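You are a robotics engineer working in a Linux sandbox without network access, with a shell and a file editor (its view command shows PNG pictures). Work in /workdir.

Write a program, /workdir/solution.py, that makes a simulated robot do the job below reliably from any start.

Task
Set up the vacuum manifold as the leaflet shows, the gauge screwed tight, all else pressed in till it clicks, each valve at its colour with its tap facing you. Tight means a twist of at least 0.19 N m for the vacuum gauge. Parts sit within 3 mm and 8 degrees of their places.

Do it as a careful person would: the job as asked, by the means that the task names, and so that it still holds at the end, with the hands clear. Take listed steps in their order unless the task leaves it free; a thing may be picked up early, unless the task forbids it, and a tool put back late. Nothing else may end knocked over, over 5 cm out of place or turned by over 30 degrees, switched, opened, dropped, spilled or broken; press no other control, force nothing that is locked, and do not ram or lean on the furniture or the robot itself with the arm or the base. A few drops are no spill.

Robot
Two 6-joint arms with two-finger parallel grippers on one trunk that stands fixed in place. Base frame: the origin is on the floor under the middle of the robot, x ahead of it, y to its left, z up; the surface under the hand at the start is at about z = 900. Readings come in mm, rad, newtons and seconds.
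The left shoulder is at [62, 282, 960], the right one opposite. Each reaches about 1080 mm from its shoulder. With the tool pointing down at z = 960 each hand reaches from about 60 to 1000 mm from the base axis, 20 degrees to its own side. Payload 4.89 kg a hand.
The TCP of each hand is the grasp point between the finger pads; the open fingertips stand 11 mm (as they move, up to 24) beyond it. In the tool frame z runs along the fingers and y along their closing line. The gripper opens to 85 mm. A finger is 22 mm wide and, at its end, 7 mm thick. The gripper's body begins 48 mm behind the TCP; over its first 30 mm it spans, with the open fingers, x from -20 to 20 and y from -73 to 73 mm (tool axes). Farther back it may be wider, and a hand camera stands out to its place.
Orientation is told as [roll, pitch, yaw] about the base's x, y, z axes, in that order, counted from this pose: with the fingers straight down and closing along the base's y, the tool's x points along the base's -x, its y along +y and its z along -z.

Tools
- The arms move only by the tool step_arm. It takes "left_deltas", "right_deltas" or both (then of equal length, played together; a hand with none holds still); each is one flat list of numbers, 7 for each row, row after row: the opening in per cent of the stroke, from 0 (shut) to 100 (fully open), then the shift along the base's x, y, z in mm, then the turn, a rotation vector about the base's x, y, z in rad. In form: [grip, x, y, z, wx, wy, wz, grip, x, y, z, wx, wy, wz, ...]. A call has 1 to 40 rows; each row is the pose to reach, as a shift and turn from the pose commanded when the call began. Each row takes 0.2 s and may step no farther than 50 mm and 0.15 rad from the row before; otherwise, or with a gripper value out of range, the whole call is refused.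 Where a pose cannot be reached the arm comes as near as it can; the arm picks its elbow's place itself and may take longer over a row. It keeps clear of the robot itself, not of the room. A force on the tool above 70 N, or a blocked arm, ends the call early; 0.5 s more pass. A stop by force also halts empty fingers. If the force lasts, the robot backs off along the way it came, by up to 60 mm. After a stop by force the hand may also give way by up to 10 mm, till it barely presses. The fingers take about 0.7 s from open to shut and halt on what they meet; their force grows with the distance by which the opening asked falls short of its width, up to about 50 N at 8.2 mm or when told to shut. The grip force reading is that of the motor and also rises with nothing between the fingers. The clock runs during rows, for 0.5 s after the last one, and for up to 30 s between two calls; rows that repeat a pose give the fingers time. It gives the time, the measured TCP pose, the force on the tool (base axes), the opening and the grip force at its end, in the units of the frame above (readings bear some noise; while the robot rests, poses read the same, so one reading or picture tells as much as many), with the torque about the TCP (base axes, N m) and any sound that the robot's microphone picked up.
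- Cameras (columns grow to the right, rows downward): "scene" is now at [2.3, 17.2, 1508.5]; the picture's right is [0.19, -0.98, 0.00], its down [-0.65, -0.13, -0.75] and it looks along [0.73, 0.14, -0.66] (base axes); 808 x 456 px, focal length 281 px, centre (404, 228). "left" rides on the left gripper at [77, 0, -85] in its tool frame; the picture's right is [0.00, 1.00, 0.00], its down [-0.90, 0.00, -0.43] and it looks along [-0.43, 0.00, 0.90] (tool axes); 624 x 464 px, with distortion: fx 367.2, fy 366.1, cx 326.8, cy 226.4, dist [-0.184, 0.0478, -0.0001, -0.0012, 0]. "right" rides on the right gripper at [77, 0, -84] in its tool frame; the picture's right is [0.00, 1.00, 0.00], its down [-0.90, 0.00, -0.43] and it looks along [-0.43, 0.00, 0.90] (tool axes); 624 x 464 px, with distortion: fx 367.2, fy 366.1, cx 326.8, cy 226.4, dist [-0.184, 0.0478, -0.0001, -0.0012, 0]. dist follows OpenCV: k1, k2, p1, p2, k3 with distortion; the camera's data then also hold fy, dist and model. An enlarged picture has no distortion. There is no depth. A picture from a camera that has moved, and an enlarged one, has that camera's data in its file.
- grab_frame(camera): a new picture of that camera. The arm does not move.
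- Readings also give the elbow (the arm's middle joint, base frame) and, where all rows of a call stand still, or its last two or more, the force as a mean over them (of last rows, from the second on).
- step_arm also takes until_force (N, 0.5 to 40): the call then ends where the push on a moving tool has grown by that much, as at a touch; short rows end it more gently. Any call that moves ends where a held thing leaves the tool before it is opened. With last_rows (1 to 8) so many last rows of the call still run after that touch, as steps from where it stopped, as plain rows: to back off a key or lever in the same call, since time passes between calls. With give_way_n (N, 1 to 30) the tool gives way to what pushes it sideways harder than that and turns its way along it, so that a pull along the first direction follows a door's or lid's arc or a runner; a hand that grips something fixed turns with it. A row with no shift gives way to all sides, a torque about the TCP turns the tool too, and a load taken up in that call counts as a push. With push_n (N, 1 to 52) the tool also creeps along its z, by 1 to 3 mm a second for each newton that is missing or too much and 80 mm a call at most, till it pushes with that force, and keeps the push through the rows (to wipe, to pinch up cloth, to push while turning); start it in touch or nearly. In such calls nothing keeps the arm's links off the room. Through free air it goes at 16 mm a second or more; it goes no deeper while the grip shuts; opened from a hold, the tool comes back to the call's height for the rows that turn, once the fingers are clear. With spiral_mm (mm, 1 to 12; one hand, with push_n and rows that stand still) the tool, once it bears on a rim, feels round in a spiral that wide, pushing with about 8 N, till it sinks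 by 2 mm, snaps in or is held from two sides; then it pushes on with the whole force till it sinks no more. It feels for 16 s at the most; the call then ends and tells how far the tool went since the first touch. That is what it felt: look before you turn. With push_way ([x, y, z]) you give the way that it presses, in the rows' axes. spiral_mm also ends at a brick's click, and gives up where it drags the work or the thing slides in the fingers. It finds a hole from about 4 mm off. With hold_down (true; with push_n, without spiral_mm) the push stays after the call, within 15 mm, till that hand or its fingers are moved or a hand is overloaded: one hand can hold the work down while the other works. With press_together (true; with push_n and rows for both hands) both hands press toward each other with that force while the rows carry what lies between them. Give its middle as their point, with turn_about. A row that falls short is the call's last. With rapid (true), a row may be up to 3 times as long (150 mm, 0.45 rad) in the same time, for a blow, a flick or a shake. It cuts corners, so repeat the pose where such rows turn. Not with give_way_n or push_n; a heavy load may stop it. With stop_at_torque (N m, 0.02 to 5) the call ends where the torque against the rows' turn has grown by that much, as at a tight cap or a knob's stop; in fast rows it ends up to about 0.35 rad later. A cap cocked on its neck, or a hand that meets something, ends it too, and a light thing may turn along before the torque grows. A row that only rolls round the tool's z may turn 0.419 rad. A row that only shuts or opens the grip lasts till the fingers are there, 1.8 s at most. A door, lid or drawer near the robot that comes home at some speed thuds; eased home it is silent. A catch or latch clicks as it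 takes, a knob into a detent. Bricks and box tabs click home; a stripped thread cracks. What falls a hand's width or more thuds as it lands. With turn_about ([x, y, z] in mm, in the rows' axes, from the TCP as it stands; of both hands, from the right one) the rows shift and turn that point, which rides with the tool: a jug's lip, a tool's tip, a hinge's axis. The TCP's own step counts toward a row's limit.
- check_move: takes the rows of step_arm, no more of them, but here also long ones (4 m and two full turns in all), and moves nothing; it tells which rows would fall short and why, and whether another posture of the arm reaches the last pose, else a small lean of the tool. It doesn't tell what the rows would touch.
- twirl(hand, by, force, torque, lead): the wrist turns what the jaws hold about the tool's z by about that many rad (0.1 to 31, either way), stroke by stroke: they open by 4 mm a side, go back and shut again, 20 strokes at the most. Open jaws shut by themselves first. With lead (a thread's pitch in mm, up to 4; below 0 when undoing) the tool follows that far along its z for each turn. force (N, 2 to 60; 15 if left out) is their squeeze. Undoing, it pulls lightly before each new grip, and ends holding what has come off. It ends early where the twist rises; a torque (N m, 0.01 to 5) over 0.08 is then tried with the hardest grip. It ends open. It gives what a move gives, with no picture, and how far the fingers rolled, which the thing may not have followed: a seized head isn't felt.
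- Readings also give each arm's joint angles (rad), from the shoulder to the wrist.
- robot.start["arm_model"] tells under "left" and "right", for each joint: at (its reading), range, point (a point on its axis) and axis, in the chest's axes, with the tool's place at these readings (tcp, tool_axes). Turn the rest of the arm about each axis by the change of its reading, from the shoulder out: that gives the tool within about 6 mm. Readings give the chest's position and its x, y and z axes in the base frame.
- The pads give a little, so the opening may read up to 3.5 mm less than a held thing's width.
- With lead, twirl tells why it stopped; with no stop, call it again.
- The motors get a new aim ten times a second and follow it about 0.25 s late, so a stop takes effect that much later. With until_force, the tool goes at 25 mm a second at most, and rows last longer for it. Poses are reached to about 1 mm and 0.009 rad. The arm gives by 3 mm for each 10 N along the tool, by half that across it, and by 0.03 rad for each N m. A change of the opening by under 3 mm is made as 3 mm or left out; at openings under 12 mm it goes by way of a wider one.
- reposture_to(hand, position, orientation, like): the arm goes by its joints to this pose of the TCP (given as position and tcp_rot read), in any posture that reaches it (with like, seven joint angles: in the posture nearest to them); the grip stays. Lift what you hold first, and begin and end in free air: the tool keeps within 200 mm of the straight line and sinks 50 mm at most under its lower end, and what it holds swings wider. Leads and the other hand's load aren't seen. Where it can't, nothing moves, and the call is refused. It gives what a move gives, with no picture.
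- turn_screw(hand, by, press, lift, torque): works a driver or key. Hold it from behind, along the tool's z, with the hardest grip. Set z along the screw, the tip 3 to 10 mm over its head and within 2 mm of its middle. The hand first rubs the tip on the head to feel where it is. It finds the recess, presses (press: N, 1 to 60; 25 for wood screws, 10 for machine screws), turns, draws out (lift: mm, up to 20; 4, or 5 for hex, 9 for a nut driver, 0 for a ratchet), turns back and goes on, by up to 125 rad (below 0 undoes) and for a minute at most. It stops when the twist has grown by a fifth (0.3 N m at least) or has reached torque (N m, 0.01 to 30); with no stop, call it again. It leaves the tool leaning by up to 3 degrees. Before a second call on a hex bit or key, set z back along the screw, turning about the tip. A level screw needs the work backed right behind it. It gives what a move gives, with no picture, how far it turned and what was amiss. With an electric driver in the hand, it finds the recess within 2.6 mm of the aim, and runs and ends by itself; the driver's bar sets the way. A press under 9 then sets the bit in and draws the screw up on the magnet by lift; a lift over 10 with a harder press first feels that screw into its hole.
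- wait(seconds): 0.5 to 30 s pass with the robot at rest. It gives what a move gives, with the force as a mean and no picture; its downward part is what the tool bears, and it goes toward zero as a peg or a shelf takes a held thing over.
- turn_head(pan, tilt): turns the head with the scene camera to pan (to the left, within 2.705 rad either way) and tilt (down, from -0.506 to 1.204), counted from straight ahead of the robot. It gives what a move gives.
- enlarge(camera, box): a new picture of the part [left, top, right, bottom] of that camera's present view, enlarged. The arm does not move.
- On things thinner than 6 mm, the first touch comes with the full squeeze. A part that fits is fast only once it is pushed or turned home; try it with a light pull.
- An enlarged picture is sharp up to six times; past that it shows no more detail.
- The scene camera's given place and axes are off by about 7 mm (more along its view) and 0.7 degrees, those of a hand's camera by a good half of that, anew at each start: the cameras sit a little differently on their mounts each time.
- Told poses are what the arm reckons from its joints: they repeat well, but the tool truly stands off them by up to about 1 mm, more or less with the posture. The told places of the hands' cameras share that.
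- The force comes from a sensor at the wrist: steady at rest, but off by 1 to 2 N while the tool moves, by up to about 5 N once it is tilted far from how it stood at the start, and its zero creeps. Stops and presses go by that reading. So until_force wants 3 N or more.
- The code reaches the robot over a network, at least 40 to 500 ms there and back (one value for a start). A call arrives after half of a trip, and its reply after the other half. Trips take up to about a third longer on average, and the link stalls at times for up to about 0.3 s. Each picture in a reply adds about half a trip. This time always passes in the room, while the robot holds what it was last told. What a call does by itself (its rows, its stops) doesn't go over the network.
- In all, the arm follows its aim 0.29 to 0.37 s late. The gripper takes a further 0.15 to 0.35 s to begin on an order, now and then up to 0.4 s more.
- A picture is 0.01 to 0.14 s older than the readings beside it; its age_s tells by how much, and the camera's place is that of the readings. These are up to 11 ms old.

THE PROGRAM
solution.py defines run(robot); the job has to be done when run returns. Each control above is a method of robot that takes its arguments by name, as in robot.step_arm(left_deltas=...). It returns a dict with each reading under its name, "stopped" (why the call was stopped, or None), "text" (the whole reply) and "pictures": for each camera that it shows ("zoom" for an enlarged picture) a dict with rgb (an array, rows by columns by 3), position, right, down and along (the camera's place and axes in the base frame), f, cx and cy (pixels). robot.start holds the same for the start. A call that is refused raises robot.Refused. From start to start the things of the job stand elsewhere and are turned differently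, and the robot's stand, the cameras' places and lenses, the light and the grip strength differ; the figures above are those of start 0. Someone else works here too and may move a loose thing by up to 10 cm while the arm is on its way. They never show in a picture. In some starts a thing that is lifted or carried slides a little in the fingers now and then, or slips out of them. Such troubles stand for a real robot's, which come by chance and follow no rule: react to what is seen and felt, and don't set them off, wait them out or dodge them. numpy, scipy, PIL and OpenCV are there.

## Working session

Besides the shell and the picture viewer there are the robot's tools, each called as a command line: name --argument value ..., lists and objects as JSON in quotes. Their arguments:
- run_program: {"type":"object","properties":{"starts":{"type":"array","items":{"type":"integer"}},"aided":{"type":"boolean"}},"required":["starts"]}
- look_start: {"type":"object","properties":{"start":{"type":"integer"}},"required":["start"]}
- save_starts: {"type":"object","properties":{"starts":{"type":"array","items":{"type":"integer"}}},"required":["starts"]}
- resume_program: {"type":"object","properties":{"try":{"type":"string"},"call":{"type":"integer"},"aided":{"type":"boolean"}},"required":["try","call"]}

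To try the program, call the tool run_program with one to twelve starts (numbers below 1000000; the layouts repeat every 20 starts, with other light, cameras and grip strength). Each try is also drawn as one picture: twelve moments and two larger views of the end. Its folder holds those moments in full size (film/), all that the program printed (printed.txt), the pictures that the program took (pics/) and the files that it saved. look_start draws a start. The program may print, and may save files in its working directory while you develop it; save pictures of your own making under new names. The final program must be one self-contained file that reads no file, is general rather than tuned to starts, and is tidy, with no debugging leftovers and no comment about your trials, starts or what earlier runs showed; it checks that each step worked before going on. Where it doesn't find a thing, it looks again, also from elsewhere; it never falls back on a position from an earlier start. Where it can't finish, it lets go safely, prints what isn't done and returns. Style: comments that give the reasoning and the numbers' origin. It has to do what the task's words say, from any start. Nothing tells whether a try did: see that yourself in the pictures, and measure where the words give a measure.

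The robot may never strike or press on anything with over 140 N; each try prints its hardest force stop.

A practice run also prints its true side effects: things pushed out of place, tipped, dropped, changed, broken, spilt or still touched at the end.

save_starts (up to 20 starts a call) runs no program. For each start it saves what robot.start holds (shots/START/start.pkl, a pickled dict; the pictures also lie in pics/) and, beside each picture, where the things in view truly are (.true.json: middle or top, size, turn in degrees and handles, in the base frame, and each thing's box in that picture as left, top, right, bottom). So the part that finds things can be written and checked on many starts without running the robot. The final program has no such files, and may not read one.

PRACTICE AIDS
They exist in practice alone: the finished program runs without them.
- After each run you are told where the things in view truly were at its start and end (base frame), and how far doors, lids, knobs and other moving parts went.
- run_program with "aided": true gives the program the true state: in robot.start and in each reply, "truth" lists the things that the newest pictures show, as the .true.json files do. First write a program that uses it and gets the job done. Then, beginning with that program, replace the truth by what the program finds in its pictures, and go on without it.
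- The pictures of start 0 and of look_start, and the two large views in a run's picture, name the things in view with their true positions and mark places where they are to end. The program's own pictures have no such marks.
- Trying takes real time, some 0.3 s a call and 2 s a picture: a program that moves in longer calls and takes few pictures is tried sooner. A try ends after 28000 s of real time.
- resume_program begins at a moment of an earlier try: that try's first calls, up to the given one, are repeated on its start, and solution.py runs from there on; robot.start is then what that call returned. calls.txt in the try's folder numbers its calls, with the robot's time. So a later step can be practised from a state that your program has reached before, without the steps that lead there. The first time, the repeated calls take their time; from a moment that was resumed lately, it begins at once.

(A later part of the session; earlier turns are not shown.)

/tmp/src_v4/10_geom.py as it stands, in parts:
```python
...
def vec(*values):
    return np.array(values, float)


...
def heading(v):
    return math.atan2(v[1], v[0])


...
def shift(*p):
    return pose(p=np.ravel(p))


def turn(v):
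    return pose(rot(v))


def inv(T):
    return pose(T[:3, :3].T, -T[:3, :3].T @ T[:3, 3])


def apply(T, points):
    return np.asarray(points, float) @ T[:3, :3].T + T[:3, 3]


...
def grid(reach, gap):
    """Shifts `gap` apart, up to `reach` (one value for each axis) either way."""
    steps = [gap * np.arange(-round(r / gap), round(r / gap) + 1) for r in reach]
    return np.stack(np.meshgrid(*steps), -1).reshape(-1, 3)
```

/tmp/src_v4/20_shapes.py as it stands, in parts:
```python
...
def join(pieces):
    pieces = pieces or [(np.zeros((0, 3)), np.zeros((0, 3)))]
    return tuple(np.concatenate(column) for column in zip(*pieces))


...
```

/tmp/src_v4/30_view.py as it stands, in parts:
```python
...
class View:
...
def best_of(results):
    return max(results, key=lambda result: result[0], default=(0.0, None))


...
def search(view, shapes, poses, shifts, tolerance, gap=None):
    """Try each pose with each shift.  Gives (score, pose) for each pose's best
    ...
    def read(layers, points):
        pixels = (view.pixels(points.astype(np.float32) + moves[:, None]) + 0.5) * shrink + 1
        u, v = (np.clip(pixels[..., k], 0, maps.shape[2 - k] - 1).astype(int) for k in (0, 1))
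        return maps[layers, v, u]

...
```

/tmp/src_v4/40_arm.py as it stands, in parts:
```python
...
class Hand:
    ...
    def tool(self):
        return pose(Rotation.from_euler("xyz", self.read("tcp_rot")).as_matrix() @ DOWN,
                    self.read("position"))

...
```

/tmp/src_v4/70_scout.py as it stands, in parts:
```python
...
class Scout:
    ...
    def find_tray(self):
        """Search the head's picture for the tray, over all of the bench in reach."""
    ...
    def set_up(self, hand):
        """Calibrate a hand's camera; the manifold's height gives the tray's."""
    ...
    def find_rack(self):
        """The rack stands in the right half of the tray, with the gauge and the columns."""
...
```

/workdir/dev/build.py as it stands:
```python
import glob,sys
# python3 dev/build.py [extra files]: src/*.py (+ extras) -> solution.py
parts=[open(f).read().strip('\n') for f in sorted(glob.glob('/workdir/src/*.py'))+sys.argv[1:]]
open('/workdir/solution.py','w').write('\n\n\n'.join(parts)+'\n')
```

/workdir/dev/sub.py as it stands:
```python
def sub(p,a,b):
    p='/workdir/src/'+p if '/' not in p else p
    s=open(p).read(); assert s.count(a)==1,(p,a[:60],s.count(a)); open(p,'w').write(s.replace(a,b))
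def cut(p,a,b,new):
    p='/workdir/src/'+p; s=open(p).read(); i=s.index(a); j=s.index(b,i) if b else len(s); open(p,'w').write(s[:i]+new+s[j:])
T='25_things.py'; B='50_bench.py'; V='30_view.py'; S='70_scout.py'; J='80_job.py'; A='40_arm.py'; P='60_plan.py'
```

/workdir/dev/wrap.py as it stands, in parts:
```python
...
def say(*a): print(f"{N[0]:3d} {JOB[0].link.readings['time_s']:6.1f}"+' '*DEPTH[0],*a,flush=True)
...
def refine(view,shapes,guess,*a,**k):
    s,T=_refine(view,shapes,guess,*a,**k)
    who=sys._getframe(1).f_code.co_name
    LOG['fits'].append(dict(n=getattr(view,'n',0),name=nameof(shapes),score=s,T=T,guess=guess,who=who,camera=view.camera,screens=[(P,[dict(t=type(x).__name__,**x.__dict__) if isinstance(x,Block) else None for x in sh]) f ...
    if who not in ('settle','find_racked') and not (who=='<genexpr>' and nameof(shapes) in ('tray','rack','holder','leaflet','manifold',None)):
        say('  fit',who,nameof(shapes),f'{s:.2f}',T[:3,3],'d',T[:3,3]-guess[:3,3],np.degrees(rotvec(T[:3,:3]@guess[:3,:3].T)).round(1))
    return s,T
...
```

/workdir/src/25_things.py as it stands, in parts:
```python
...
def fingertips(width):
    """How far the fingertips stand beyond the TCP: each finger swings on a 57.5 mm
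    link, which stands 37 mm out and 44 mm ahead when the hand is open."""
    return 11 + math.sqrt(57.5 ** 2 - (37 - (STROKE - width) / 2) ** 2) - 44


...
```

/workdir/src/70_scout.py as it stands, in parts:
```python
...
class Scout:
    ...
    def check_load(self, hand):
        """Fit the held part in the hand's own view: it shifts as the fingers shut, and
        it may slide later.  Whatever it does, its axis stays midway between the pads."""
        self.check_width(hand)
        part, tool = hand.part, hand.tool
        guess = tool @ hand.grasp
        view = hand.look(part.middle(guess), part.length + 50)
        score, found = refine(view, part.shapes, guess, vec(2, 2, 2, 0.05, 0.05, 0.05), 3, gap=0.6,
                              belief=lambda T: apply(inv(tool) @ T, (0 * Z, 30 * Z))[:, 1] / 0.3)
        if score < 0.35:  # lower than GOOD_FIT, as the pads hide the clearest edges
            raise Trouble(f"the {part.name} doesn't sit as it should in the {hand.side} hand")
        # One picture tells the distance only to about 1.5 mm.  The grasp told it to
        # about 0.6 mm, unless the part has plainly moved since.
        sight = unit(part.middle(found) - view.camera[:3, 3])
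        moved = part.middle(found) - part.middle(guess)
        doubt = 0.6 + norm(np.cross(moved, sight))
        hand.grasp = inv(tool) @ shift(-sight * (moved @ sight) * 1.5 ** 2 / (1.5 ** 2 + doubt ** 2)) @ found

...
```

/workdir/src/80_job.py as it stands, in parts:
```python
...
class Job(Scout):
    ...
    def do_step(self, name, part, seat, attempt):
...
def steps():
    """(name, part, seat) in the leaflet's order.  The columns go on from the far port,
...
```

```bash
cd /workdir && python3 - <<'E'
exec(open('/workdir/dev/sub.py').read())
sub(S,'''        score, found = refine(view, part.shapes, guess, vec(2, 2, 2, 0.05, 0.05, 0.05), 3, gap=0.6,
                              belief=lambda T: apply(inv(tool) @ T, (0 * Z, 30 * Z))[:, 1] / 0.3)
''','''
        def refit(start):
            return refine(view, part.shapes, start, vec(2, 2, 2, 0.05, 0.05, 0.05), 3, gap=0.6,
                          belief=lambda T: apply(inv(tool) @ T, (0 * Z, 30 * Z))[:, 1] / 0.3)

        # After a slide of over 2 mm a fit would take one rim for the next, so slides and swings
        # between the pads are searched as well.  They have to be plainly better.
        score, found = refit(guess)
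        pivot = tool @ shift(0, 0, fingertips(hand.width) - 5)
        swings = [pivot @ turn(swing * Y) @ inv(pivot) @ guess for swing in np.linspace(-0.24, 0.24, 5)]
        ranked = search(view, part.shapes, swings, grid((6, 0, 6), 0.8) @ tool[:3, :3].T, 0.8)
        slid = best_of(refit(T) for _, T in ranked[:2])
        if slid[0] > score + 0.05:
            score, found = slid
''')
E
sed -i "s/    if who not in ('settle','find_racked') and not (who=='<genexpr>' and nameof(shapes) in ('tray','rack','holder','leaflet','manifold',None)):/    if who not in ('settle','find_racked') and not (who=='<genexpr>' and s<0.42 or who=='<genexpr>' and nameof(shapes) in ('tray','rack','holder','leaflet','manifold',None) or who=='fit_standing' and s<.3):/" dev/wrap.py
cat > dev/x16.py <<'E'
# gauge only; log the twist of each step of nip_up
_nip=Job.nip_up
def nip(self,hand):
    P=[]; pl=hand.play; r0=hand.tool
    def play(*a,**k):
        r=pl(*a,**k); P.append(f"{1000*heading((inv(r0)@hand.tool)[:3,0]):.0f}:{hand.read('torque')[2]:.2f}"); return r
    hand.play=play
    try: return _nip(self,hand)
    finally: del hand.play; say('NIP',*P)
Job.nip_up=nip
def main(robot):
    j=Job(robot)
    j.find_tray(); j.set_up(j.right); j.find_rack()
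    name,part,seat=next(steps()); j.do_step(name,part,seat,0)
E
python3 dev/build.py dev/wrap.py dev/x16.py
```

```text
(no output)
```

run_program --starts '[79,75,13]' --aided true

```text
start 79: the program ran to its end; ended at 189 s after 66 calls; force stops 0; side effects: none; picture: runs/040_start79/film.png
truly, at the start (base frame, mm): vacuum gauge middle [707.0, -298.0, 950.0], turned -90.0 degrees; luer stopper middle [810.0, 43.0, 911.0], turned -97.0 degrees; luer stopper middle [582.0, 121.0, 911.0], turned -49.0 degrees; red luer valve middle [785.0, 392.0, 912.0], turned -70.0 degrees; yellow luer valve middle [692.0, 470.0, 918.0], turned -113.0 degrees; green luer valve middle [745.0, 477.0, 918.0], turned -59.0 degrees; blue luer valve middle [619.0, 441.0, 912.0], turned 120.0 degrees; binding column middle [672.0, -190.0, 942.0], turned -90.0 degrees; binding column middle [672.0, -240.0, 942.0], turned -90.0 degrees; binding column middle [742.0, -190.0, 942.0], turned -90.0 degrees; binding column middle [742.0, -240.0, 942.0], turned -90.0 degrees; column holder middle [707.0, -240.0, 921.0], turned -90.0 degrees; vacuum manifold middle [657.0, 58.0, 934.0], turned -90.0 degrees; manifold tray middle [707.0, 60.0, 906.0], turned -90.0 degrees
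truly, at the end (base frame, mm): vacuum gauge middle [661.0, -54.0, 977.0], turned -93.0 degrees; luer stopper middle [810.0, 43.0, 911.0], turned -97.0 degrees; luer stopper middle [582.0, 122.0, 911.0], turned -49.0 degrees; red luer valve middle [785.0, 392.0, 912.0], turned -70.0 degrees; yellow luer valve middle [692.0, 470.0, 918.0], turned -113.0 degrees; green luer valve middle [746.0, 477.0, 918.0], turned -56.0 degrees; blue luer valve middle [619.0, 441.0, 912.0], turned 120.0 degrees; binding column middle [672.0, -190.0, 942.0], turned -90.0 degrees; binding column middle [672.0, -240.0, 942.0], turned -90.0 degrees; binding column middle [742.0, -190.0, 942.0], turned -90.0 degrees; binding column middle [742.0, -240.0, 942.0], turned -90.0 degrees; vacuum manifold middle [657.0, 58.0, 934.0], turned -90.0 degrees; manifold tray middle [707.0, 60.0, 906.0], turned -90.0 degrees; column holder middle [707.0, -240.0, 921.0], turned -90.0 degrees; sealing film box middle [1075.0, -130.0, 962.0], turned 84.0 degrees; valve holder middle [707.0, 360.0, 912.0], turned -90.0 degrees
truly, parts that move: rear unit fourth drawer slides from 0 (shut) to 300 (open) mm: 0 at the start, 0 to 0 on the way, 0 at the end

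cpu 5

start 75: the program ran to its end; ended at 184 s after 63 calls; force stops 0; side effects: none; picture: runs/040_start75/film.png
truly, at the start (base frame, mm): vacuum gauge middle [807.0, -248.0, 950.0], turned -90.0 degrees; luer stopper middle [902.0, 378.0, 911.0], turned 97.0 degrees; luer stopper middle [839.0, 148.0, 911.0], turned -30.0 degrees; red luer valve middle [903.0, 426.0, 912.0], turned -108.0 degrees; yellow luer valve middle [706.0, 461.0, 912.0], turned -146.0 degrees; green luer valve middle [891.0, 475.0, 912.0], turned -155.0 degrees; blue luer valve middle [730.0, 383.0, 912.0], turned -80.0 degrees; binding column middle [772.0, -140.0, 942.0], turned -90.0 degrees; binding column middle [772.0, -190.0, 942.0], turned -90.0 degrees; binding column middle [842.0, -140.0, 942.0], turned -90.0 degrees; binding column middle [842.0, -190.0, 942.0], turned -90.0 degrees; vacuum manifold middle [757.0, 108.0, 934.0], turned -90.0 degrees; valve holder middle [807.0, 410.0, 912.0], turned -90.0 degrees; manifold tray middle [807.0, 110.0, 906.0], turned -90.0 degrees
truly, at the end (base frame, mm): vacuum gauge middle [762.0, -4.0, 977.0], turned -90.0 degrees; luer stopper middle [900.0, 379.0, 911.0], turned 171.0 degrees; luer stopper middle [839.0, 146.0, 911.0], turned -93.0 degrees; red luer valve middle [903.0, 426.0, 912.0], turned -108.0 degrees; yellow luer valve middle [706.0, 461.0, 912.0], turned -146.0 degrees; green luer valve middle [891.0, 475.0, 912.0], turned -155.0 degrees; blue luer valve middle [730.0, 383.0, 912.0], turned -80.0 degrees; binding column middle [772.0, -140.0, 942.0], turned -90.0 degrees; binding column middle [772.0, -190.0, 942.0], turned -90.0 degrees; binding column middle [842.0, -140.0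, 942.0], turned -90.0 degrees; binding column middle [842.0, -190.0, 942.0], turned -90.0 degrees; vacuum manifold middle [757.0, 108.0, 934.0], turned -89.0 degrees; manifold tray middle [807.0, 110.0, 906.0], turned -90.0 degrees; column holder middle [807.0, -190.0, 921.0], turned -90.0 degrees; sealing film box middle [1175.0, -80.0, 962.0], turned 84.0 degrees; valve holder middle [807.0, 410.0, 912.0], turned -90.0 degrees
truly, parts that move: rear unit fourth drawer slides from 0 (shut) to 300 (open) mm: 0 at the start, 0 to 0 on the way, 0 at the end; film box flap turns from 0 (shut) to 120 (open) degrees: 16 at the start, 16 to 16 on the way, 16 at the end

cpu 6

start 13: the program ran to its end; ended at 206 s after 63 calls; force stops 0; side effects: none; picture: runs/040_start13/film.png
truly, at the start (base frame, mm): vacuum gauge middle [857.0, -248.0, 950.0], turned -90.0 degrees; luer stopper middle [969.0, 200.0, 911.0], turned -9.0 degrees; luer stopper middle [737.0, 435.0, 911.0], turned 53.0 degrees; red luer valve middle [982.0, 395.0, 912.0], turned 134.0 degrees; yellow luer valve middle [831.0, 511.0, 915.0], turned -63.0 degrees; green luer valve middle [884.0, 562.0, 908.0], turned 91.0 degrees; blue luer valve middle [817.0, 410.0, 931.0], turned -90.0 degrees; binding column middle [822.0, -140.0, 942.0], turned -90.0 degrees; binding column middle [822.0, -190.0, 942.0], turned -90.0 degrees; binding column middle [892.0, -140.0, 942.0], turned -90.0 degrees; binding column middle [892.0, -190.0, 942.0], turned -90.0 degrees
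truly, at the end (base frame, mm): vacuum gauge middle [811.0, -4.0, 977.0], turned -90.0 degrees; luer stopper middle [970.0, 201.0, 911.0], turned 33.0 degrees; luer stopper middle [737.0, 436.0, 911.0], turned 65.0 degrees; red luer valve middle [982.0, 395.0, 912.0], turned 134.0 degrees; yellow luer valve middle [831.0, 511.0, 915.0], turned -62.0 degrees; green luer valve middle [884.0, 562.0, 908.0], turned 91.0 degrees; blue luer valve middle [817.0, 410.0, 931.0], turned -90.0 degrees; binding column middle [822.0, -140.0, 942.0], turned -90.0 degrees; binding column middle [822.0, -190.0, 942.0], turned -90.0 degrees; binding column middle [892.0, -140.0, 942.0], turned -90.0 degrees; binding column middle [892.0, -190.0, 942.0], turned -90.0 degrees; vacuum manifold middle [807.0, 108.0, 934.0], turned -90.0 degrees; manifold tray middle [857.0, 110.0, 906.0], turned -90.0 degrees; column holder middle [857.0, -190.0, 921.0], turned -90.0 degrees; sealing film box middle [1225.0, -80.0, 962.0], turned 84.0 degrees
truly, parts that move: rear unit fourth drawer slides from 0 (shut) to 300 (open) mm: 0 at the start, 0 to 0 on the way, 0 at the end

cpu 6
```

```bash
cd /workdir && grep -h "NIP\|twirl\|entered\|refit" runs/040_*/log.txt | cut -c1-330; grep "twist [0-9]" runs/039_*/log.txt
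```

```text
 31   51.1     fit refit gauge 0.70 [810.82  -4.3  982.29] d [-0.17  0.01 -0.09] [ 0.1 -0.4 -0. ]
 31   51.1     fit refit gauge 0.70 [810.81  -4.29 982.29] d [ 0.59 -0.19 -0.09] [ 0.1 -0.4 -0. ]
 31   51.1     fit refit gauge 0.69 [810.92  -4.33 982.24] d [-7.92  2.08  5.37] [1.8 6.2 0. ]
 34   57.2    entered [ 0.14 -0.21  4.78] [1.2 0.4 1. ]
 37  165.5     . twirl right the twist at the wrist rose to the torque asked for [] [811.9, -5.0, 1005.3] [0.6, -0.5, 0.4]
 60  201.6   NIP 0:0.01 0:0.03 0:0.28 7:0.36 9:0.34 15:0.35 23:0.35 30:0.36 39:0.36 39:0.35 46:0.34 53:0.36 60:0.36 67:0.35 68:0.28 75:0.35 82:0.36 89:0.35 96:0.35 96:0.36 103:0.44 103:0.56 121:0.00
 31   43.2     fit refit gauge 0.69 [761.86  -3.02 983.66] d [ 0.01  0.11 -0.18] [ 0.1 -0.4 -0. ]
 31   43.2     fit refit gauge 0.69 [761.86  -3.02 983.66] d [ 0.01  0.11 -0.18] [ 0.1 -0.4 -0. ]
 31   43.2     fit refit gauge 0.69 [761.96  -3.04 983.6 ] d [-7.77  2.17  5.16] [1.8 6.1 0. ]
 34   48.0    entered [ 0.18 -0.26  4.67] [-0.5 -0.7  1. ]
 37  152.8     . twirl right the twist at the wrist rose to the torque asked for [] [762.5, -4.6, 1007.5] [-0.4, -0.6, -0.1]
 60  181.5   NIP -0:0.02 -0:0.29 -0:0.30 7:0.36 15:0.35 15:0.36 22:0.35 29:0.34 36:0.34 44:0.36 45:0.37 52:0.37 59:0.38 66:0.37 73:0.38 80:0.36 80:0.36 87:0.37 94:0.38 101:0.38 110:0.37 111:0.53 129:0.02
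 31   42.8     fit refit gauge 0.71 [660.27 -54.02 981.63] d [-0.39 -0.18 -0.8 ] [-0.1 -0.3 -0. ]
 31   42.8     fit refit gauge 0.71 [660.27 -54.02 981.63] d [-0.38 -0.17 -0.  ] [-0.1 -0.3 -0. ]
 31   42.8     fit refit gauge 0.46 [665.5  -54.01 977.22] d [-3.    1.97  1.05] [1.2 3.6 0. ]
 34   47.5    entered [-0.1   0.21  4.93] [ 0.7 -0.8  0.4]
 37  153.4     . twirl right the twist at the wrist rose to the torque asked for [] [661.1, -53.9, 1007.1] [0.0, 0.4, -0.4]
 63  186.8   NIP 0:0.03 2:0.26 4:0.25 11:0.35 18:0.35 20:0.29 26:0.34 34:0.34 42:0.35 42:0.26 49:0.32 56:0.34 65:0.32 72:0.33 74:0.34 80:0.36 88:0.35 95:0.34 102:0.36 104:0.30 110:0.34 117:0.34 125:0.43 125:0.33 125:0.59 142:0.01
runs/039_start100/log.txt: 94  267.4     twist 0.86 [ 611.6   -4.2 1006.2]
runs/039_start74/log.txt: 92  229.0     twist 0.45 [ 710.9  -54.2 1005.3]
runs/039_start75/log.txt: 93  240.9     twist 0.53 [ 760.4   -4.2 1005.9]
runs/039_start76/log.txt: 93  263.8     twist 0.48 [ 660.5  -53.4 1004. ]
runs/039_start77/log.txt: 97  233.8     twist 0.45 [ 610.4  -54.7 1006.7]
runs/039_start78/log.txt: 93  250.1     twist 0.47 [ 710.6  -53.9 1004.8]
runs/039_start79/log.txt:251  485.6     twist 0.94 [ 657.4  -52.7 1007.2]
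runs/039_start80/log.txt: 94  224.1     twist 0.49 [ 612.    -4.5 1008.8]
```

```bash
cd /workdir && python3 dev/build.py dev/wrap.py; cat > dev/sum.py <<'E'
# python3 dev/sum.py RUN: mishaps of each start
import sys,glob
for d in sorted(glob.glob(f'/workdir/runs/{sys.argv[1]}_*')):
    L=open(d+'/log.txt').read().split('\n'); step=''
    print(d.split('/')[-1],L[-2][:12])
    for l in L:
        if 'STEP' in l: step=l.split('STEP')[1].split('[')[0]
        if '!!' in l or 'CANT' in l or 'SHORT' in l or 'roll_out' in l or 'Error' in l: print('   ',step,'|',' '.join(l.split())[:110])
E
```

```text
(no output)
```

run_program --starts '[81,82,83,84,85,86,87,88,89,90,91,93]'

```text
start 81: the program ran to its end; ended at 1004 s after 503 calls; force stops 1, the hardest at 70 N; side effects: none; picture: runs/041_start81/film.png
truly, at the start (base frame, mm): vacuum gauge middle [757.0, -298.0, 950.0], turned -90.0 degrees; luer stopper middle [664.0, 447.0, 911.0], turned 16.0 degrees; luer stopper middle [789.0, 50.0, 911.0], turned -91.0 degrees; red luer valve middle [787.0, 360.0, 931.0], turned -90.0 degrees; yellow luer valve middle [644.0, 382.0, 912.0], turned 16.0 degrees; green luer valve middle [787.0, 415.0, 931.0], turned -90.0 degrees; blue luer valve middle [642.0, 287.0, 912.0], turned 41.0 degrees; binding column middle [722.0, -190.0, 942.0], turned -90.0 degrees; binding column middle [722.0, -240.0, 942.0], turned -90.0 degrees; binding column middle [792.0, -190.0, 942.0], turned -90.0 degrees; binding column middle [792.0, -240.0, 942.0], turned -90.0 degrees; vacuum manifold middle [707.0, 58.0, 934.0], turned -90.0 degrees; valve holder middle [757.0, 360.0, 912.0], turned -90.0 degrees; manifold tray middle [757.0, 60.0, 906.0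], turned -90.0 degrees; column holder middle [757.0, -240.0, 921.0], turned -90.0 degrees
truly, at the end (base frame, mm): vacuum gauge middle [711.0, -54.0, 977.0], turned -90.0 degrees; luer stopper middle [711.0, -5.0, 969.0], turned -122.0 degrees; luer stopper middle [711.0, 115.0, 969.0], turned -108.0 degrees; red luer valve middle [707.0, 195.0, 975.0], turned -91.0 degrees; yellow luer valve middle [707.0, 155.0, 976.0], turned -89.0 degrees; green luer valve middle [707.0, 75.0, 975.0], turned -89.0 degrees; blue luer valve middle [707.0, 35.0, 975.0], turned -90.0 degrees; binding column middle [711.0, 195.0, 1022.0], turned -75.0 degrees; binding column middle [711.0, 35.0, 1022.0], turned -90.0 degrees; binding column middle [711.0, 75.0, 1022.0], turned -90.0 degrees; binding column middle [711.0, 155.0, 1022.0], turned -30.0 degrees
truly, parts that move: rear unit fourth drawer slides from 0 (shut) to 300 (open) mm: 0 at the start, 0 to 0 on the way, 0 at the end; film box flap turns from 0 (shut) to 120 (open) degrees: 16 at the start, 16 to 16 on the way, 16 at the end
324  705.7    !! the fingers met something beside the blue valve
cpu 143

start 82: the program ran to its end; ended at 1211 s after 589 calls; force stops 0; side effects: none; picture: runs/041_start82/film.png
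truly, at the start (base frame, mm): vacuum gauge middle [807.0, -248.0, 950.0], turned -90.0 degrees; luer stopper middle [897.0, 372.0, 911.0], turned 74.0 degrees; luer stopper middle [835.0, 73.0, 911.0], turned -40.0 degrees; red luer valve middle [819.0, 316.0, 912.0], turned -135.0 degrees; yellow luer valve middle [679.0, 452.0, 912.0], turned -21.0 degrees; green luer valve middle [814.0, 505.0, 912.0], turned -112.0 degrees; blue luer valve middle [728.0, 367.0, 912.0], turned 83.0 degrees; binding column middle [772.0, -140.0, 942.0], turned -90.0 degrees; binding column middle [772.0, -190.0, 942.0], turned -90.0 degrees; binding column middle [842.0, -140.0, 942.0], turned -90.0 degrees; binding column middle [842.0, -190.0, 942.0], turned -90.0 degrees; column holder middle [807.0, -190.0, 921.0], turned -90.0 degrees; vacuum manifold middle [757.0, 108.0, 934.0], turned -90.0 degrees
truly, at the end (base frame, mm): vacuum gauge middle [761.0, -4.0, 977.0], turned -90.0 degrees; luer stopper middle [761.0, 45.0, 969.0], turned -105.0 degrees; luer stopper middle [761.0, 165.0, 969.0], turned -104.0 degrees; red luer valve middle [757.0, 245.0, 975.0], turned -90.0 degrees; yellow luer valve middle [757.0, 205.0, 975.0], turned -90.0 degrees; green luer valve middle [757.0, 125.0, 975.0], turned -90.0 degrees; blue luer valve middle [757.0, 85.0, 975.0], turned -90.0 degrees; binding column middle [761.0, 125.0, 1022.0], turned -91.0 degrees; binding column middle [761.0, 85.0, 1022.0], turned -91.0 degrees; binding column middle [761.0, 245.0, 1022.0], turned -90.0 degrees; binding column middle [761.0, 205.0, 1022.0], turned -45.0 degrees
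truly, parts that move: rear unit fourth drawer slides from 0 (shut) to 300 (open) mm: 0 at the start, 0 to 0 on the way, 0 at the end; film box flap turns from 0 (shut) to 120 (open) degrees: 16 at the start, 16 to 16 on the way, 16 at the end
300  669.4   !! the right arm was stopped: stopped in row 6 (right hand): the held thing left the tool; the commanded po
cpu 176

start 83: the program ran to its end; ended at 1112 s after 560 calls; force stops 0; side effects: none; picture: runs/041_start83/film.png
truly, at the start (base frame, mm): vacuum gauge middle [757.0, -198.0, 950.0], turned -90.0 degrees; luer stopper middle [877.0, 452.0, 911.0], turned -121.0 degrees; luer stopper middle [823.0, 442.0, 911.0], turned -8.0 degrees; red luer valve middle [851.0, 358.0, 912.0], turned -59.0 degrees; yellow luer valve middle [718.0, 515.0, 931.0], turned -90.0 degrees; green luer valve middle [842.0, 518.0, 912.0], turned 132.0 degrees; blue luer valve middle [690.0, 452.0, 917.0], turned -144.0 degrees; binding column middle [722.0, -90.0, 942.0], turned -90.0 degrees; binding column middle [722.0, -140.0, 942.0], turned -90.0 degrees; binding column middle [792.0, -90.0, 942.0], turned -90.0 degrees; binding column middle [792.0, -140.0, 942.0], turned -90.0 degrees; valve holder middle [757.0, 460.0, 912.0], turned -90.0 degrees; vacuum manifold middle [707.0, 158.0, 934.0], turned -90.0 degrees
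truly, at the end (base frame, mm): vacuum gauge middle [710.0, 46.0, 977.0], turned -90.0 degrees; luer stopper middle [711.0, 215.0, 969.0], turned -171.0 degrees; luer stopper middle [710.0, 95.0, 969.0], turned -87.0 degrees; red luer valve middle [707.0, 295.0, 975.0], turned -90.0 degrees; yellow luer valve middle [707.0, 255.0, 975.0], turned -90.0 degrees; green luer valve middle [706.0, 175.0, 976.0], turned -88.0 degrees; blue luer valve middle [706.0, 135.0, 976.0], turned -90.0 degrees; binding column middle [711.0, 175.0, 1022.0], turned -91.0 degrees; binding column middle [710.0, 135.0, 1022.0], turned -91.0 degrees; binding column middle [711.0, 295.0, 1022.0], turned -78.0 degrees; binding column middle [711.0, 255.0, 1022.0], turned -46.0 degrees
180  419.9   !! the right arm was stopped: stopped in row 6 (right hand): the held thing left the tool; the commanded po
cpu 178

start 84: the program ran to its end; ended at 1056 s after 520 calls; force stops 1, the hardest at 70 N; side effects: none; picture: runs/041_start84/film.png
truly, at the start (base frame, mm): vacuum gauge middle [707.0, -298.0, 950.0], turned -90.0 degrees; luer stopper middle [827.0, 0.0, 911.0], turned -125.0 degrees; luer stopper middle [835.0, 359.0, 911.0], turned 136.0 degrees; red luer valve middle [825.0, 294.0, 912.0], turned 1.0 degrees; yellow luer valve middle [681.0, 454.0, 912.0], turned 91.0 degrees; green luer valve middle [812.0, 465.0, 916.0], turned -65.0 degrees; blue luer valve middle [667.0, 360.0, 931.0], turned -90.0 degrees; binding column middle [672.0, -190.0, 942.0], turned -90.0 degrees; binding column middle [672.0, -240.0, 942.0], turned -90.0 degrees; binding column middle [742.0, -190.0, 942.0], turned -90.0 degrees; binding column middle [742.0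, -240.0, 942.0], turned -90.0 degrees; valve holder middle [707.0, 360.0, 912.0], turned -90.0 degrees; vacuum manifold middle [657.0, 58.0, 934.0], turned -90.0 degrees; column holder middle [707.0, -240.0, 921.0], turned -90.0 degrees
truly, at the end (base frame, mm): vacuum gauge middle [661.0, -54.0, 977.0], turned -90.0 degrees; luer stopper middle [662.0, 115.0, 969.0], turned -104.0 degrees; luer stopper middle [661.0, -5.0, 969.0], turned -58.0 degrees; red luer valve middle [657.0, 195.0, 975.0], turned -89.0 degrees; yellow luer valve middle [657.0, 155.0, 975.0], turned -89.0 degrees; green luer valve middle [657.0, 75.0, 976.0], turned -89.0 degrees; blue luer valve middle [657.0, 35.0, 976.0], turned -89.0 degrees; binding column middle [662.0, 195.0, 1022.0], turned -88.0 degrees; binding column middle [661.0, 35.0, 1022.0], turned -90.0 degrees; binding column middle [662.0, 155.0, 1022.0], turned -120.0 degrees; binding column middle [661.0, 75.0, 1022.0], turned -90.0 degrees; valve holder middle [707.0, 360.0, 912.0], turned -90.0 degrees
truly, parts that move: rear unit fourth drawer slides from 0 (shut) to 300 (open) mm: 0 at the start, 0 to 0 on the way, 0 at the end; film box flap turns from 0 (shut) to 120 (open) degrees: 16 at the start, 16 to 16 on the way, 16 at the end

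cpu 144

start 85: the program ran to its end; ended at 992 s after 510 calls; force stops 0; side effects: none; picture: runs/041_start85/film.png
truly, at the start (base frame, mm): vacuum gauge middle [707.0, -248.0, 950.0], turned -90.0 degrees; luer stopper middle [770.0, 35.0, 911.0], turned -121.0 degrees; luer stopper middle [743.0, 134.0, 911.0], turned -3.0 degrees; red luer valve middle [737.0, 410.0, 931.0], turned -90.0 degrees; yellow luer valve middle [627.0, 486.0, 912.0], turned 5.0 degrees; green luer valve middle [742.0, 513.0, 916.0], turned -138.0 degrees; blue luer valve middle [607.0, 431.0, 912.0], turned 154.0 degrees; binding column middle [672.0, -140.0, 942.0], turned -90.0 degrees; binding column middle [672.0, -190.0, 942.0], turned -90.0 degrees; binding column middle [742.0, -140.0, 942.0], turned -90.0 degrees; binding column middle [742.0, -190.0, 942.0], turned -90.0 degrees; column holder middle [707.0, -190.0, 921.0], turned -90.0 degrees; vacuum manifold middle [657.0, 108.0, 934.0], turned -90.0 degrees; valve holder middle [707.0, 410.0, 912.0], turned -90.0 degrees; manifold tray middle [707.0, 110.0, 906.0], turned -90.0 degrees
truly, at the end (base frame, mm): vacuum gauge middle [661.0, -4.0, 977.0], turned -90.0 degrees; luer stopper middle [661.0, 45.0, 969.0], turned -132.0 degrees; luer stopper middle [661.0, 165.0, 969.0], turned -76.0 degrees; red luer valve middle [657.0, 245.0, 975.0], turned -91.0 degrees; yellow luer valve middle [657.0, 205.0, 976.0], turned -89.0 degrees; green luer valve middle [657.0, 125.0, 975.0], turned -89.0 degrees; blue luer valve middle [657.0, 85.0, 975.0], turned -89.0 degrees; binding column middle [661.0, 245.0, 1022.0], turned -90.0 degrees; binding column middle [661.0, 85.0, 1022.0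], turned -91.0 degrees; binding column middle [661.0, 125.0, 1022.0], turned -91.0 degrees; binding column middle [661.0, 205.0, 1022.0], turned -60.0 degrees; valve holder middle [707.0, 410.0, 912.0], turned -90.0 degrees
truly, parts that move: rear unit fourth drawer slides from 0 (shut) to 300 (open) mm: 0 at the start, 0 to 0 on the way, 0 at the end

cpu 149

start 86: the program ran to its end; ended at 1151 s after 546 calls; force stops 0; side effects: none; picture: runs/041_start86/film.png
truly, at the start (base frame, mm): vacuum gauge middle [707.0, -298.0, 950.0], turned -90.0 degrees; luer stopper middle [580.0, 365.0, 911.0], turned -143.0 degrees; luer stopper middle [831.0, 325.0, 911.0], turned -14.0 degrees; red luer valve middle [778.0, 387.0, 912.0], turned 175.0 degrees; yellow luer valve middle [632.0, 466.0, 916.0], turned -64.0 degrees; green luer valve middle [759.0, 452.0, 912.0], turned 112.0 degrees; blue luer valve middle [624.0, 299.0, 912.0], turned 148.0 degrees; binding column middle [672.0, -190.0, 942.0], turned -90.0 degrees; binding column middle [672.0, -240.0, 942.0], turned -90.0 degrees; binding column middle [742.0, -190.0, 942.0], turned -90.0 degrees; binding column middle [742.0, -240.0, 942.0], turned -90.0 degrees; valve holder middle [707.0, 360.0, 912.0], turned -90.0 degrees; vacuum manifold middle [657.0, 58.0, 934.0], turned -90.0 degrees; manifold tray middle [707.0, 60.0, 906.0], turned -90.0 degrees
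truly, at the end (base frame, mm): vacuum gauge middle [659.0, -54.0, 977.0], turned -90.0 degrees; luer stopper middle [659.0, -5.0, 969.0], turned -106.0 degrees; luer stopper middle [660.0, 115.0, 969.0], turned -109.0 degrees; red luer valve middle [656.0, 195.0, 975.0], turned -88.0 degrees; yellow luer valve middle [656.0, 155.0, 975.0], turned -89.0 degrees; green luer valve middle [655.0, 75.0, 975.0], turned -88.0 degrees; blue luer valve middle [655.0, 35.0, 976.0], turned -88.0 degrees; binding column middle [661.0, 195.0, 1022.0], turned -92.0 degrees; binding column middle [660.0, 35.0, 1022.0], turned -91.0 degrees; binding column middle [660.0, 75.0, 1022.0], turned -91.0 degrees; binding column middle [661.0, 155.0, 1022.0], turned -62.0 degrees; valve holder middle [707.0, 360.0, 912.0], turned -90.0 degrees
truly, parts that move: rear unit fourth drawer slides from 0 (shut) to 300 (open) mm: 0 at the start, 0 to 0 on the way, 0 at the end; film box flap turns from 0 (shut) to 120 (open) degrees: 16 at the start, 16 to 16 on the way, 16 at the end

cpu 160

start 87: the program ran to its end; ended at 1025 s after 494 calls; force stops 0; side effects: none; picture: runs/041_start87/film.png
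truly, at the start (base frame, mm): vacuum gauge middle [657.0, -298.0, 950.0], turned -90.0 degrees; luer stopper middle [567.0, 298.0, 911.0], turned 95.0 degrees; luer stopper middle [776.0, 322.0, 911.0], turned 49.0 degrees; red luer valve middle [687.0, 266.0, 912.0], turned -69.0 degrees; yellow luer valve middle [632.0, 452.0, 912.0], turned -57.0 degrees; green luer valve middle [734.0, 413.0, 912.0], turned 149.0 degrees; blue luer valve middle [617.0, 360.0, 931.0], turned -90.0 degrees; binding column middle [622.0, -190.0, 942.0], turned -90.0 degrees; binding column middle [622.0, -240.0, 942.0], turned -90.0 degrees; binding column middle [692.0, -190.0, 942.0], turned -90.0 degrees; binding column middle [692.0, -240.0, 942.0], turned -90.0 degrees; vacuum manifold middle [607.0, 58.0, 934.0], turned -90.0 degrees; valve holder middle [657.0, 360.0, 912.0], turned -90.0 degrees; column holder middle [657.0, -240.0, 921.0], turned -90.0 degrees; manifold tray middle [657.0, 60.0, 906.0], turned -90.0 degrees
truly, at the end (base frame, mm): vacuum gauge middle [610.0, -54.0, 977.0], turned -90.0 degrees; luer stopper middle [611.0, 115.0, 969.0], turned -123.0 degrees; luer stopper middle [611.0, -5.0, 969.0], turned 125.0 degrees; red luer valve middle [607.0, 195.0, 975.0], turned -90.0 degrees; yellow luer valve middle [607.0, 155.0, 975.0], turned -89.0 degrees; green luer valve middle [606.0, 75.0, 975.0], turned -89.0 degrees; blue luer valve middle [606.0, 35.0, 976.0], turned -90.0 degrees; binding column middle [611.0, 195.0, 1022.0], turned -88.0 degrees; binding column middle [611.0, 35.0, 1022.0], turned -90.0 degrees; binding column middle [611.0, 75.0, 1022.0], turned -90.0 degrees; binding column middle [611.0, 155.0, 1022.0], turned -120.0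 degrees; valve holder middle [657.0, 360.0, 912.0], turned -90.0 degrees
truly, parts that move: rear unit fourth drawer slides from 0 (shut) to 300 (open) mm: 0 at the start, 0 to 0 on the way, 0 at the end

cpu 138

start 88: the program ran to its end; ended at 1093 s after 557 calls; force stops 1, the hardest at 70 N; side effects: none; picture: runs/041_start88/film.png
truly, at the start (base frame, mm): vacuum gauge middle [807.0, -248.0, 950.0], turned -90.0 degrees; luer stopper middle [857.0, 87.0, 911.0], turned -112.0 degrees; luer stopper middle [786.0, 504.0, 911.0], turned 64.0 degrees; red luer valve middle [835.0, 306.0, 912.0], turned -52.0 degrees; yellow luer valve middle [695.0, 454.0, 912.0], turned -91.0 degrees; green luer valve middle [880.0, 438.0, 912.0], turned 177.0 degrees; blue luer valve middle [729.0, 300.0, 912.0], turned 33.0 degrees; binding column middle [772.0, -140.0, 942.0], turned -90.0 degrees; binding column middle [772.0, -190.0, 942.0], turned -90.0 degrees; binding column middle [842.0, -140.0, 942.0], turned -90.0 degrees; binding column middle [842.0, -190.0, 942.0], turned -90.0 degrees; vacuum manifold middle [757.0, 108.0, 934.0], turned -90.0 degrees; manifold tray middle [807.0, 110.0, 906.0], turned -90.0 degrees; valve holder middle [807.0, 410.0, 912.0], turned -90.0 degrees
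truly, at the end (base frame, mm): vacuum gauge middle [761.0, -4.0, 977.0], turned -90.0 degrees; luer stopper middle [761.0, 165.0, 969.0], turned -130.0 degrees; luer stopper middle [761.0, 45.0, 969.0], turned 107.0 degrees; red luer valve middle [757.0, 245.0, 975.0], turned -90.0 degrees; yellow luer valve middle [757.0, 205.0, 975.0], turned -90.0 degrees; green luer valve middle [757.0, 125.0, 975.0], turned -91.0 degrees; blue luer valve middle [757.0, 85.0, 975.0], turned -90.0 degrees; binding column middle [762.0, 245.0, 1022.0], turned -60.0 degrees; binding column middle [761.0, 86.0, 1022.0], turned -90.0 degrees; binding column middle [761.0, 125.0, 1022.0], turned -90.0 degrees; binding column middle [761.0, 205.0, 1022.0], turned -48.0 degrees
truly, parts that move: rear unit fourth drawer slides from 0 (shut) to 300 (open) mm: 0 at the start, 0 to 0 on the way, 0 at the end; film box flap turns from 0 (shut) to 120 (open) degrees: 16 at the start, 16 to 16 on the way, 16 at the end

cpu 133

start 89: the program ran to its end; ended at 1229 s after 549 calls; force stops 0; side effects: none; picture: runs/041_start89/film.png
truly, at the start (base frame, mm): vacuum gauge middle [707.0, -298.0, 950.0], turned -90.0 degrees; luer stopper middle [765.0, 44.0, 911.0], turned 148.0 degrees; luer stopper middle [591.0, 287.0, 911.0], turned -165.0 degrees; red luer valve middle [782.0, 320.0, 912.0], turned 155.0 degrees; yellow luer valve middle [644.0, 446.0, 912.0], turned 155.0 degrees; green luer valve middle [798.0, 382.0, 912.0], turned 78.0 degrees; blue luer valve middle [684.0, 259.0, 912.0], turned 173.0 degrees; binding column middle [672.0, -190.0, 942.0], turned -90.0 degrees; binding column middle [672.0, -240.0, 942.0], turned -90.0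 degrees; binding column middle [742.0, -190.0, 942.0], turned -90.0 degrees; binding column middle [742.0, -240.0, 942.0], turned -90.0 degrees; valve holder middle [707.0, 360.0, 912.0], turned -90.0 degrees; vacuum manifold middle [657.0, 58.0, 934.0], turned -90.0 degrees; manifold tray middle [707.0, 60.0, 906.0], turned -90.0 degrees
truly, at the end (base frame, mm): vacuum gauge middle [661.0, -54.0, 977.0], turned -90.0 degrees; luer stopper middle [661.0, -5.0, 969.0], turned -71.0 degrees; luer stopper middle [661.0, 115.0, 969.0], turned -73.0 degrees; red luer valve middle [657.0, 195.0, 976.0], turned -87.0 degrees; yellow luer valve middle [657.0, 155.0, 976.0], turned -87.0 degrees; green luer valve middle [657.0, 75.0, 975.0], turned -87.0 degrees; blue luer valve middle [657.0, 35.0, 975.0], turned -92.0 degrees; binding column middle [661.0, 195.0, 1022.0], turned -88.0 degrees; binding column middle [661.0, 35.0, 1022.0], turned -90.0 degrees; binding column middle [661.0, 75.0, 1022.0], turned -90.0 degrees; binding column middle [661.0, 155.0, 1022.0], turned -120.0 degrees; valve holder middle [707.0, 360.0, 912.0], turned -90.0 degrees
truly, parts that move: rear unit fourth drawer slides from 0 (shut) to 300 (open) mm: 0 at the start, 0 to 0 on the way, 0 at the end

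cpu 158

start 90: the program ran to its end; ended at 1275 s after 546 calls; force stops 0; side effects: none; picture: runs/041_start90/film.png
truly, at the start (base frame, mm): vacuum gauge middle [757.0, -298.0, 950.0], turned -90.0 degrees; luer stopper middle [628.0, 366.0, 911.0], turned -59.0 degrees; luer stopper middle [717.0, 264.0, 911.0], turned -126.0 degrees; red luer valve middle [871.0, 376.0, 912.0], turned 14.0 degrees; yellow luer valve middle [750.0, 466.0, 916.0], turned -139.0 degrees; green luer valve middle [849.0, 463.0, 914.0], turned -136.0 degrees; blue luer valve middle [686.0, 389.0, 917.0], turned 175.0 degrees; binding column middle [722.0, -190.0, 942.0], turned -90.0 degrees; binding column middle [722.0, -240.0, 942.0], turned -90.0 degrees; binding column middle [792.0, -190.0, 942.0], turned -90.0 degrees; binding column middle [792.0, -240.0, 942.0], turned -90.0 degrees; vacuum manifold middle [707.0, 58.0, 934.0], turned -90.0 degrees; column holder middle [757.0, -240.0, 921.0], turned -90.0 degrees; valve holder middle [757.0, 360.0, 912.0], turned -90.0 degrees; manifold tray middle [757.0, 60.0, 906.0], turned -90.0 degrees
truly, at the end (base frame, mm): vacuum gauge middle [711.0, -54.0, 977.0], turned -90.0 degrees; luer stopper middle [711.0, 115.0, 969.0], turned -86.0 degrees; luer stopper middle [711.0, -5.0, 969.0], turned -79.0 degrees; red luer valve middle [707.0, 195.0, 975.0], turned -88.0 degrees; yellow luer valve middle [707.0, 155.0, 976.0], turned -87.0 degrees; green luer valve middle [707.0, 75.0, 975.0], turned -90.0 degrees; blue luer valve middle [707.0, 35.0, 975.0], turned -87.0 degrees; binding column middle [711.0, 195.0, 1022.0], turned -74.0 degrees; binding column middle [711.0, 35.0,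 1022.0], turned -91.0 degrees; binding column middle [711.0, 75.0, 1022.0], turned -90.0 degrees; binding column middle [711.0, 155.0, 1022.0], turned -30.0 degrees
truly, parts that move: rear unit fourth drawer slides from 0 (shut) to 300 (open) mm: 0 at the start, 0 to 0 on the way, 0 at the end; film box flap turns from 0 (shut) to 120 (open) degrees: 16 at the start, 16 to 16 on the way, 16 at the end

cpu 188

start 91: the program ran to its end; ended at 1055 s after 498 calls; force stops 0; side effects: none; picture: runs/041_start91/film.png
truly, at the start (base frame, mm): vacuum gauge middle [757.0, -298.0, 950.0], turned -90.0 degrees; luer stopper middle [844.0, 402.0, 911.0], turned 49.0 degrees; luer stopper middle [798.0, 517.0, 907.0], turned 27.0 degrees; red luer valve middle [868.0, 313.0, 912.0], turned -149.0 degrees; yellow luer valve middle [717.0, 415.0, 931.0], turned -90.0 degrees; green luer valve middle [787.0, 415.0, 931.0], turned -90.0 degrees; blue luer valve middle [717.0, 360.0, 931.0], turned -90.0 degrees; binding column middle [722.0, -190.0, 942.0], turned -90.0 degrees; binding column middle [722.0, -240.0, 942.0], turned -90.0 degrees; binding column middle [792.0, -190.0, 942.0], turned -90.0 degrees; binding column middle [792.0, -240.0, 942.0], turned -90.0 degrees; vacuum manifold middle [707.0, 58.0, 934.0], turned -90.0 degrees; column holder middle [757.0, -240.0, 921.0], turned -90.0 degrees; manifold tray middle [757.0, 60.0, 906.0], turned -90.0 degrees
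truly, at the end (base frame, mm): vacuum gauge middle [711.0, -54.0, 977.0], turned -90.0 degrees; luer stopper middle [711.0, -5.0, 969.0], turned -119.0 degrees; luer stopper middle [711.0, 115.0, 969.0], turned 113.0 degrees; red luer valve middle [707.0, 195.0, 976.0], turned -87.0 degrees; yellow luer valve middle [707.0, 155.0, 976.0], turned -90.0 degrees; green luer valve middle [706.0, 75.0, 976.0], turned -90.0 degrees; blue luer valve middle [706.0, 35.0, 975.0], turned -90.0 degrees; binding column middle [711.0, 155.0, 1022.0], turned -60.0 degrees; binding column middle [711.0, 35.0, 1022.0], turned -90.0 degrees; binding column middle [711.0, 75.0, 1022.0], turned -105.0 degrees; binding column middle [711.0, 195.0, 1022.0], turned -90.0 degrees
truly, parts that move: rear unit fourth drawer slides from 0 (shut) to 300 (open) mm: 0 at the start, 0 to 0 on the way, 0 at the end; film box flap turns from 0 (shut) to 120 (open) degrees: 16 at the start, 16 to 16 on the way, 16 at the end
188  483.2   !! the right arm was stopped: stopped in row 7 (right hand): the held thing left the tool; the commanded po
cpu 158

start 93: the program ran to its end; ended at 1254 s after 602 calls; force stops 0; side effects: none; picture: runs/041_start93/film.png
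truly, at the start (base frame, mm): vacuum gauge middle [857.0, -248.0, 950.0], turned -90.0 degrees; luer stopper middle [969.0, 200.0, 911.0], turned -9.0 degrees; luer stopper middle [737.0, 435.0, 911.0], turned 53.0 degrees; red luer valve middle [982.0, 395.0, 912.0], turned 134.0 degrees; yellow luer valve middle [831.0, 511.0, 915.0], turned -63.0 degrees; green luer valve middle [884.0, 562.0, 908.0], turned 91.0 degrees; blue luer valve middle [817.0, 410.0, 931.0], turned -90.0 degrees; binding column middle [822.0, -140.0, 942.0], turned -90.0 degrees; binding column middle [822.0, -190.0, 942.0], turned -90.0 degrees; binding column middle [892.0, -140.0, 942.0], turned -90.0 degrees; binding column middle [892.0, -190.0, 942.0], turned -90.0 degrees; column holder middle [857.0, -190.0, 921.0], turned -90.0 degrees
truly, at the end (base frame, mm): vacuum gauge middle [811.0, -4.0, 977.0], turned -90.0 degrees; luer stopper middle [811.0, 45.0, 969.0], turned -51.0 degrees; luer stopper middle [811.0, 165.0, 969.0], turned -50.0 degrees; red luer valve middle [806.0, 245.0, 975.0], turned -87.0 degrees; yellow luer valve middle [806.0, 205.0, 975.0], turned -90.0 degrees; green luer valve middle [806.0, 125.0, 976.0], turned -93.0 degrees; blue luer valve middle [806.0, 85.0, 975.0], turned -91.0 degrees; binding column middle [811.0, 125.0, 1022.0], turned -90.0 degrees; binding column middle [811.0, 85.0, 1022.0], turned -91.0 degrees; binding column middle [811.0, 245.0, 1022.0], turned -45.0 degrees; binding column middle [811.0, 205.0, 1022.0], turned -46.0 degrees
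truly, parts that move: rear unit fourth drawer slides from 0 (shut) to 300 (open) mm: 0 at the start, 0 to 0 on the way, 0 at the end; film box flap turns from 0 (shut) to 120 (open) degrees: 16 at the start, 16 to 16 on the way, 16 at the end
251  580.9   !! the right arm was stopped: stopped in row 6 (right hand): the held thing left the tool; the commanded po
391  878.8    !! the left arm was stopped: stopped in row 12 (left hand): the held thing left the tool; the commanded po
cpu 237
```

```bash
cd /workdir; python3 dev/sum.py 041; for r in 039_start76 041_start82 041_start83 041_start91 041_start93 039_start80; do echo == $r; grep -v "spot\|fit " runs/$r/log.txt | grep -B7 "!!.*left the tool" | cut -c1-200 | sed 's/  */ /g' | grep -v "seek\|!!"; done
```

```text
041_start81 501  997.9  
     the valve in port 5 0  | 324 705.7 !! the fingers met something beside the blue valve
041_start82 587 1204.9  
     the valve in port 2 0  | 300 669.4 !! the right arm was stopped: stopped in row 6 (right hand): the held thing left the tool; the comma
041_start83 558 1106.0  
     the stopper in port 6 0  | 180 419.9 !! the right arm was stopped: stopped in row 6 (right hand): the held thing left the tool; the comma
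041_start84 518 1049.9  
041_start85 508  987.0  
041_start86 544 1145.7  
041_start87 492 1019.1  
041_start88 555 1087.5  
041_start89 547 1223.1  
041_start90 544 1267.6  
041_start91 496 1048.8  
     the stopper in port 6 0  | 188 483.2 !! the right arm was stopped: stopped in row 7 (right hand): the held thing left the tool; the comma
041_start93 600 1247.8  
     the valve in port 1 0  | 251 580.9 !! the right arm was stopped: stopped in row 6 (right hand): the held thing left the tool; the comma
     the valve in port 4 0  | 391 878.8 !! the left arm was stopped: stopped in row 12 (left hand): the held thing left the tool; the comman
== 039_start76
147 376.4 grasp right c0.74 w5.6 lean0 yaw-46 [494.5 -11.26 926.03] 0.0s
147 376.4 take right stopper 
147 376.4 grasp right c0.74 w5.6 lean0 yaw-46 [494.5 -11.26 926.03] 0.0s
153 389.1 grasp right c0.66 w5.6 lean0 yaw-46 [494.21 -10.7 925.93] 0.0s
157 399.5 shut right 5.7 40.6 [0.7 0.8 0.4]
158 402.1 hand_over
160 404.7 . step_arm right stopped in row 6 (right hand): the held thing left the tool; the commanded ['heard: thud'] [533.4, -5.8, 1043.5] [-1.5, -0.5, -0.5]
== 041_start82
289 642.6 grasp right c0.87 w5.6 lean0 yaw-116 [568.29 -21.44 925.87] 0.0s
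289 642.6 take right yellow valve 
289 642.6 grasp right c0.87 w5.6 lean0 yaw-116 [568.29 -21.44 925.87] 0.0s
295 654.9 grasp right c0.66 w5.6 lean0 yaw-116 [568.19 -22.6 926.15] 0.0s
299 667.7 shut right 5.4 52.8 [0.6 0.1 0.6]
300 669.4 . step_arm right stopped in row 6 (right hand): the held thing left the tool; the commanded [] [568.1, -20.9, 979.1] [0.1, -0.5, 0.1]
== 041_start83
169 398.0 grasp right c0.81 w5.6 lean0 yaw82 [535.19 17.37 925.82] 0.0s
169 398.0 take right stopper 
169 398.0 grasp right c0.81 w5.6 lean0 yaw82 [535.19 17.37 925.82] 0.0s
175 409.3 grasp right c0.66 w5.6 lean0 yaw82 [535.09 17.83 925.37] 0.0s
179 418.2 shut right 5.6 43.8 [0. 0. 0.8]
180 419.9 . step_arm right stopped in row 6 (right hand): the held thing left the tool; the commanded [] [534.9, 18.7, 981.7] [0.1, -0.4, -0.8]
== 041_start91
177 458.2 grasp right c0.74 w5.6 lean0 yaw45 [543.7 13.2 926.09] 0.0s
177 458.2 take right stopper 
177 458.2 grasp right c0.74 w5.6 lean0 yaw45 [543.7 13.2 926.09] 0.0s
183 471.2 grasp right c0.66 w5.6 lean0 yaw45 [545.11 13.66 926.08] 0.0s
187 481.3 shut right 5.2 46.4 [ 0.3 -1.1 0.8]
188 483.2 . step_arm right stopped in row 7 (right hand): the held thing left the tool; the commanded [] [545.2, 14.2, 985.9] [1.5, -1.1, -0.7]
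== 041_start93
240 553.7 grasp right c0.73 w5.6 lean0 yaw38 [651.42 15.95 926.23] 0.0s
240 553.7 take right red valve 
240 553.7 grasp right c0.73 w5.6 lean0 yaw38 [651.42 15.95 926.23] 0.0s
246 566.5 grasp right c0.66 w5.6 lean0 yaw38 [650.91 16.12 926.5 ] 0.0s
250 579.1 shut right 5.8 49.0 [ 0.8 0.1 -0.5]
251 580.9 . step_arm right stopped in row 6 (right hand): the held thing left the tool; the commanded [] [650.4, 16.8, 984.3] [0.5, 0.3, -0.5]
--
379 840.5 grasp right None 1.9s
379 840.5 take left green valve 
379 840.5 grasp left c3.08 w7 lean15 yaw96 [882.96 567.76 941.39] 0.6s
384 854.2 grasp left c2.81 w7 lean15 yaw96 [883.27 567.68 941.32] 0.5s
388 873.1 shut left 6.7 51.4 [0.5 0.9 0.4]
389 875.5 lay_down left
391 878.8 . step_arm left stopped in row 12 (left hand): the held thing left the tool; the commanded [] [715.5, 199.3, 1031.4] [0.8, 0.7, 0.0]
== 039_start80
 97 226.0 grasp right None 2.6s
 97 226.0 take left stopper 
 97 226.0 grasp left c4.78 w13.8 lean15 yaw31 [638.33 509.08 933.88] 1.8s
103 241.8 grasp left c4.41 w13.8 lean21 yaw26 [634.9 509.07 934.87] 1.9s
107 252.6 shut left 13.6 44.6 [-0.3 0.2 0.4]
108 254.9 lay_down left
110 258.7 . step_arm left stopped in row 17 (left hand): the held thing left the tool; the commanded ['heard: thud'] [432.7, -8.2, 1020.2] [-0.2, 1.6, 0.8]
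```

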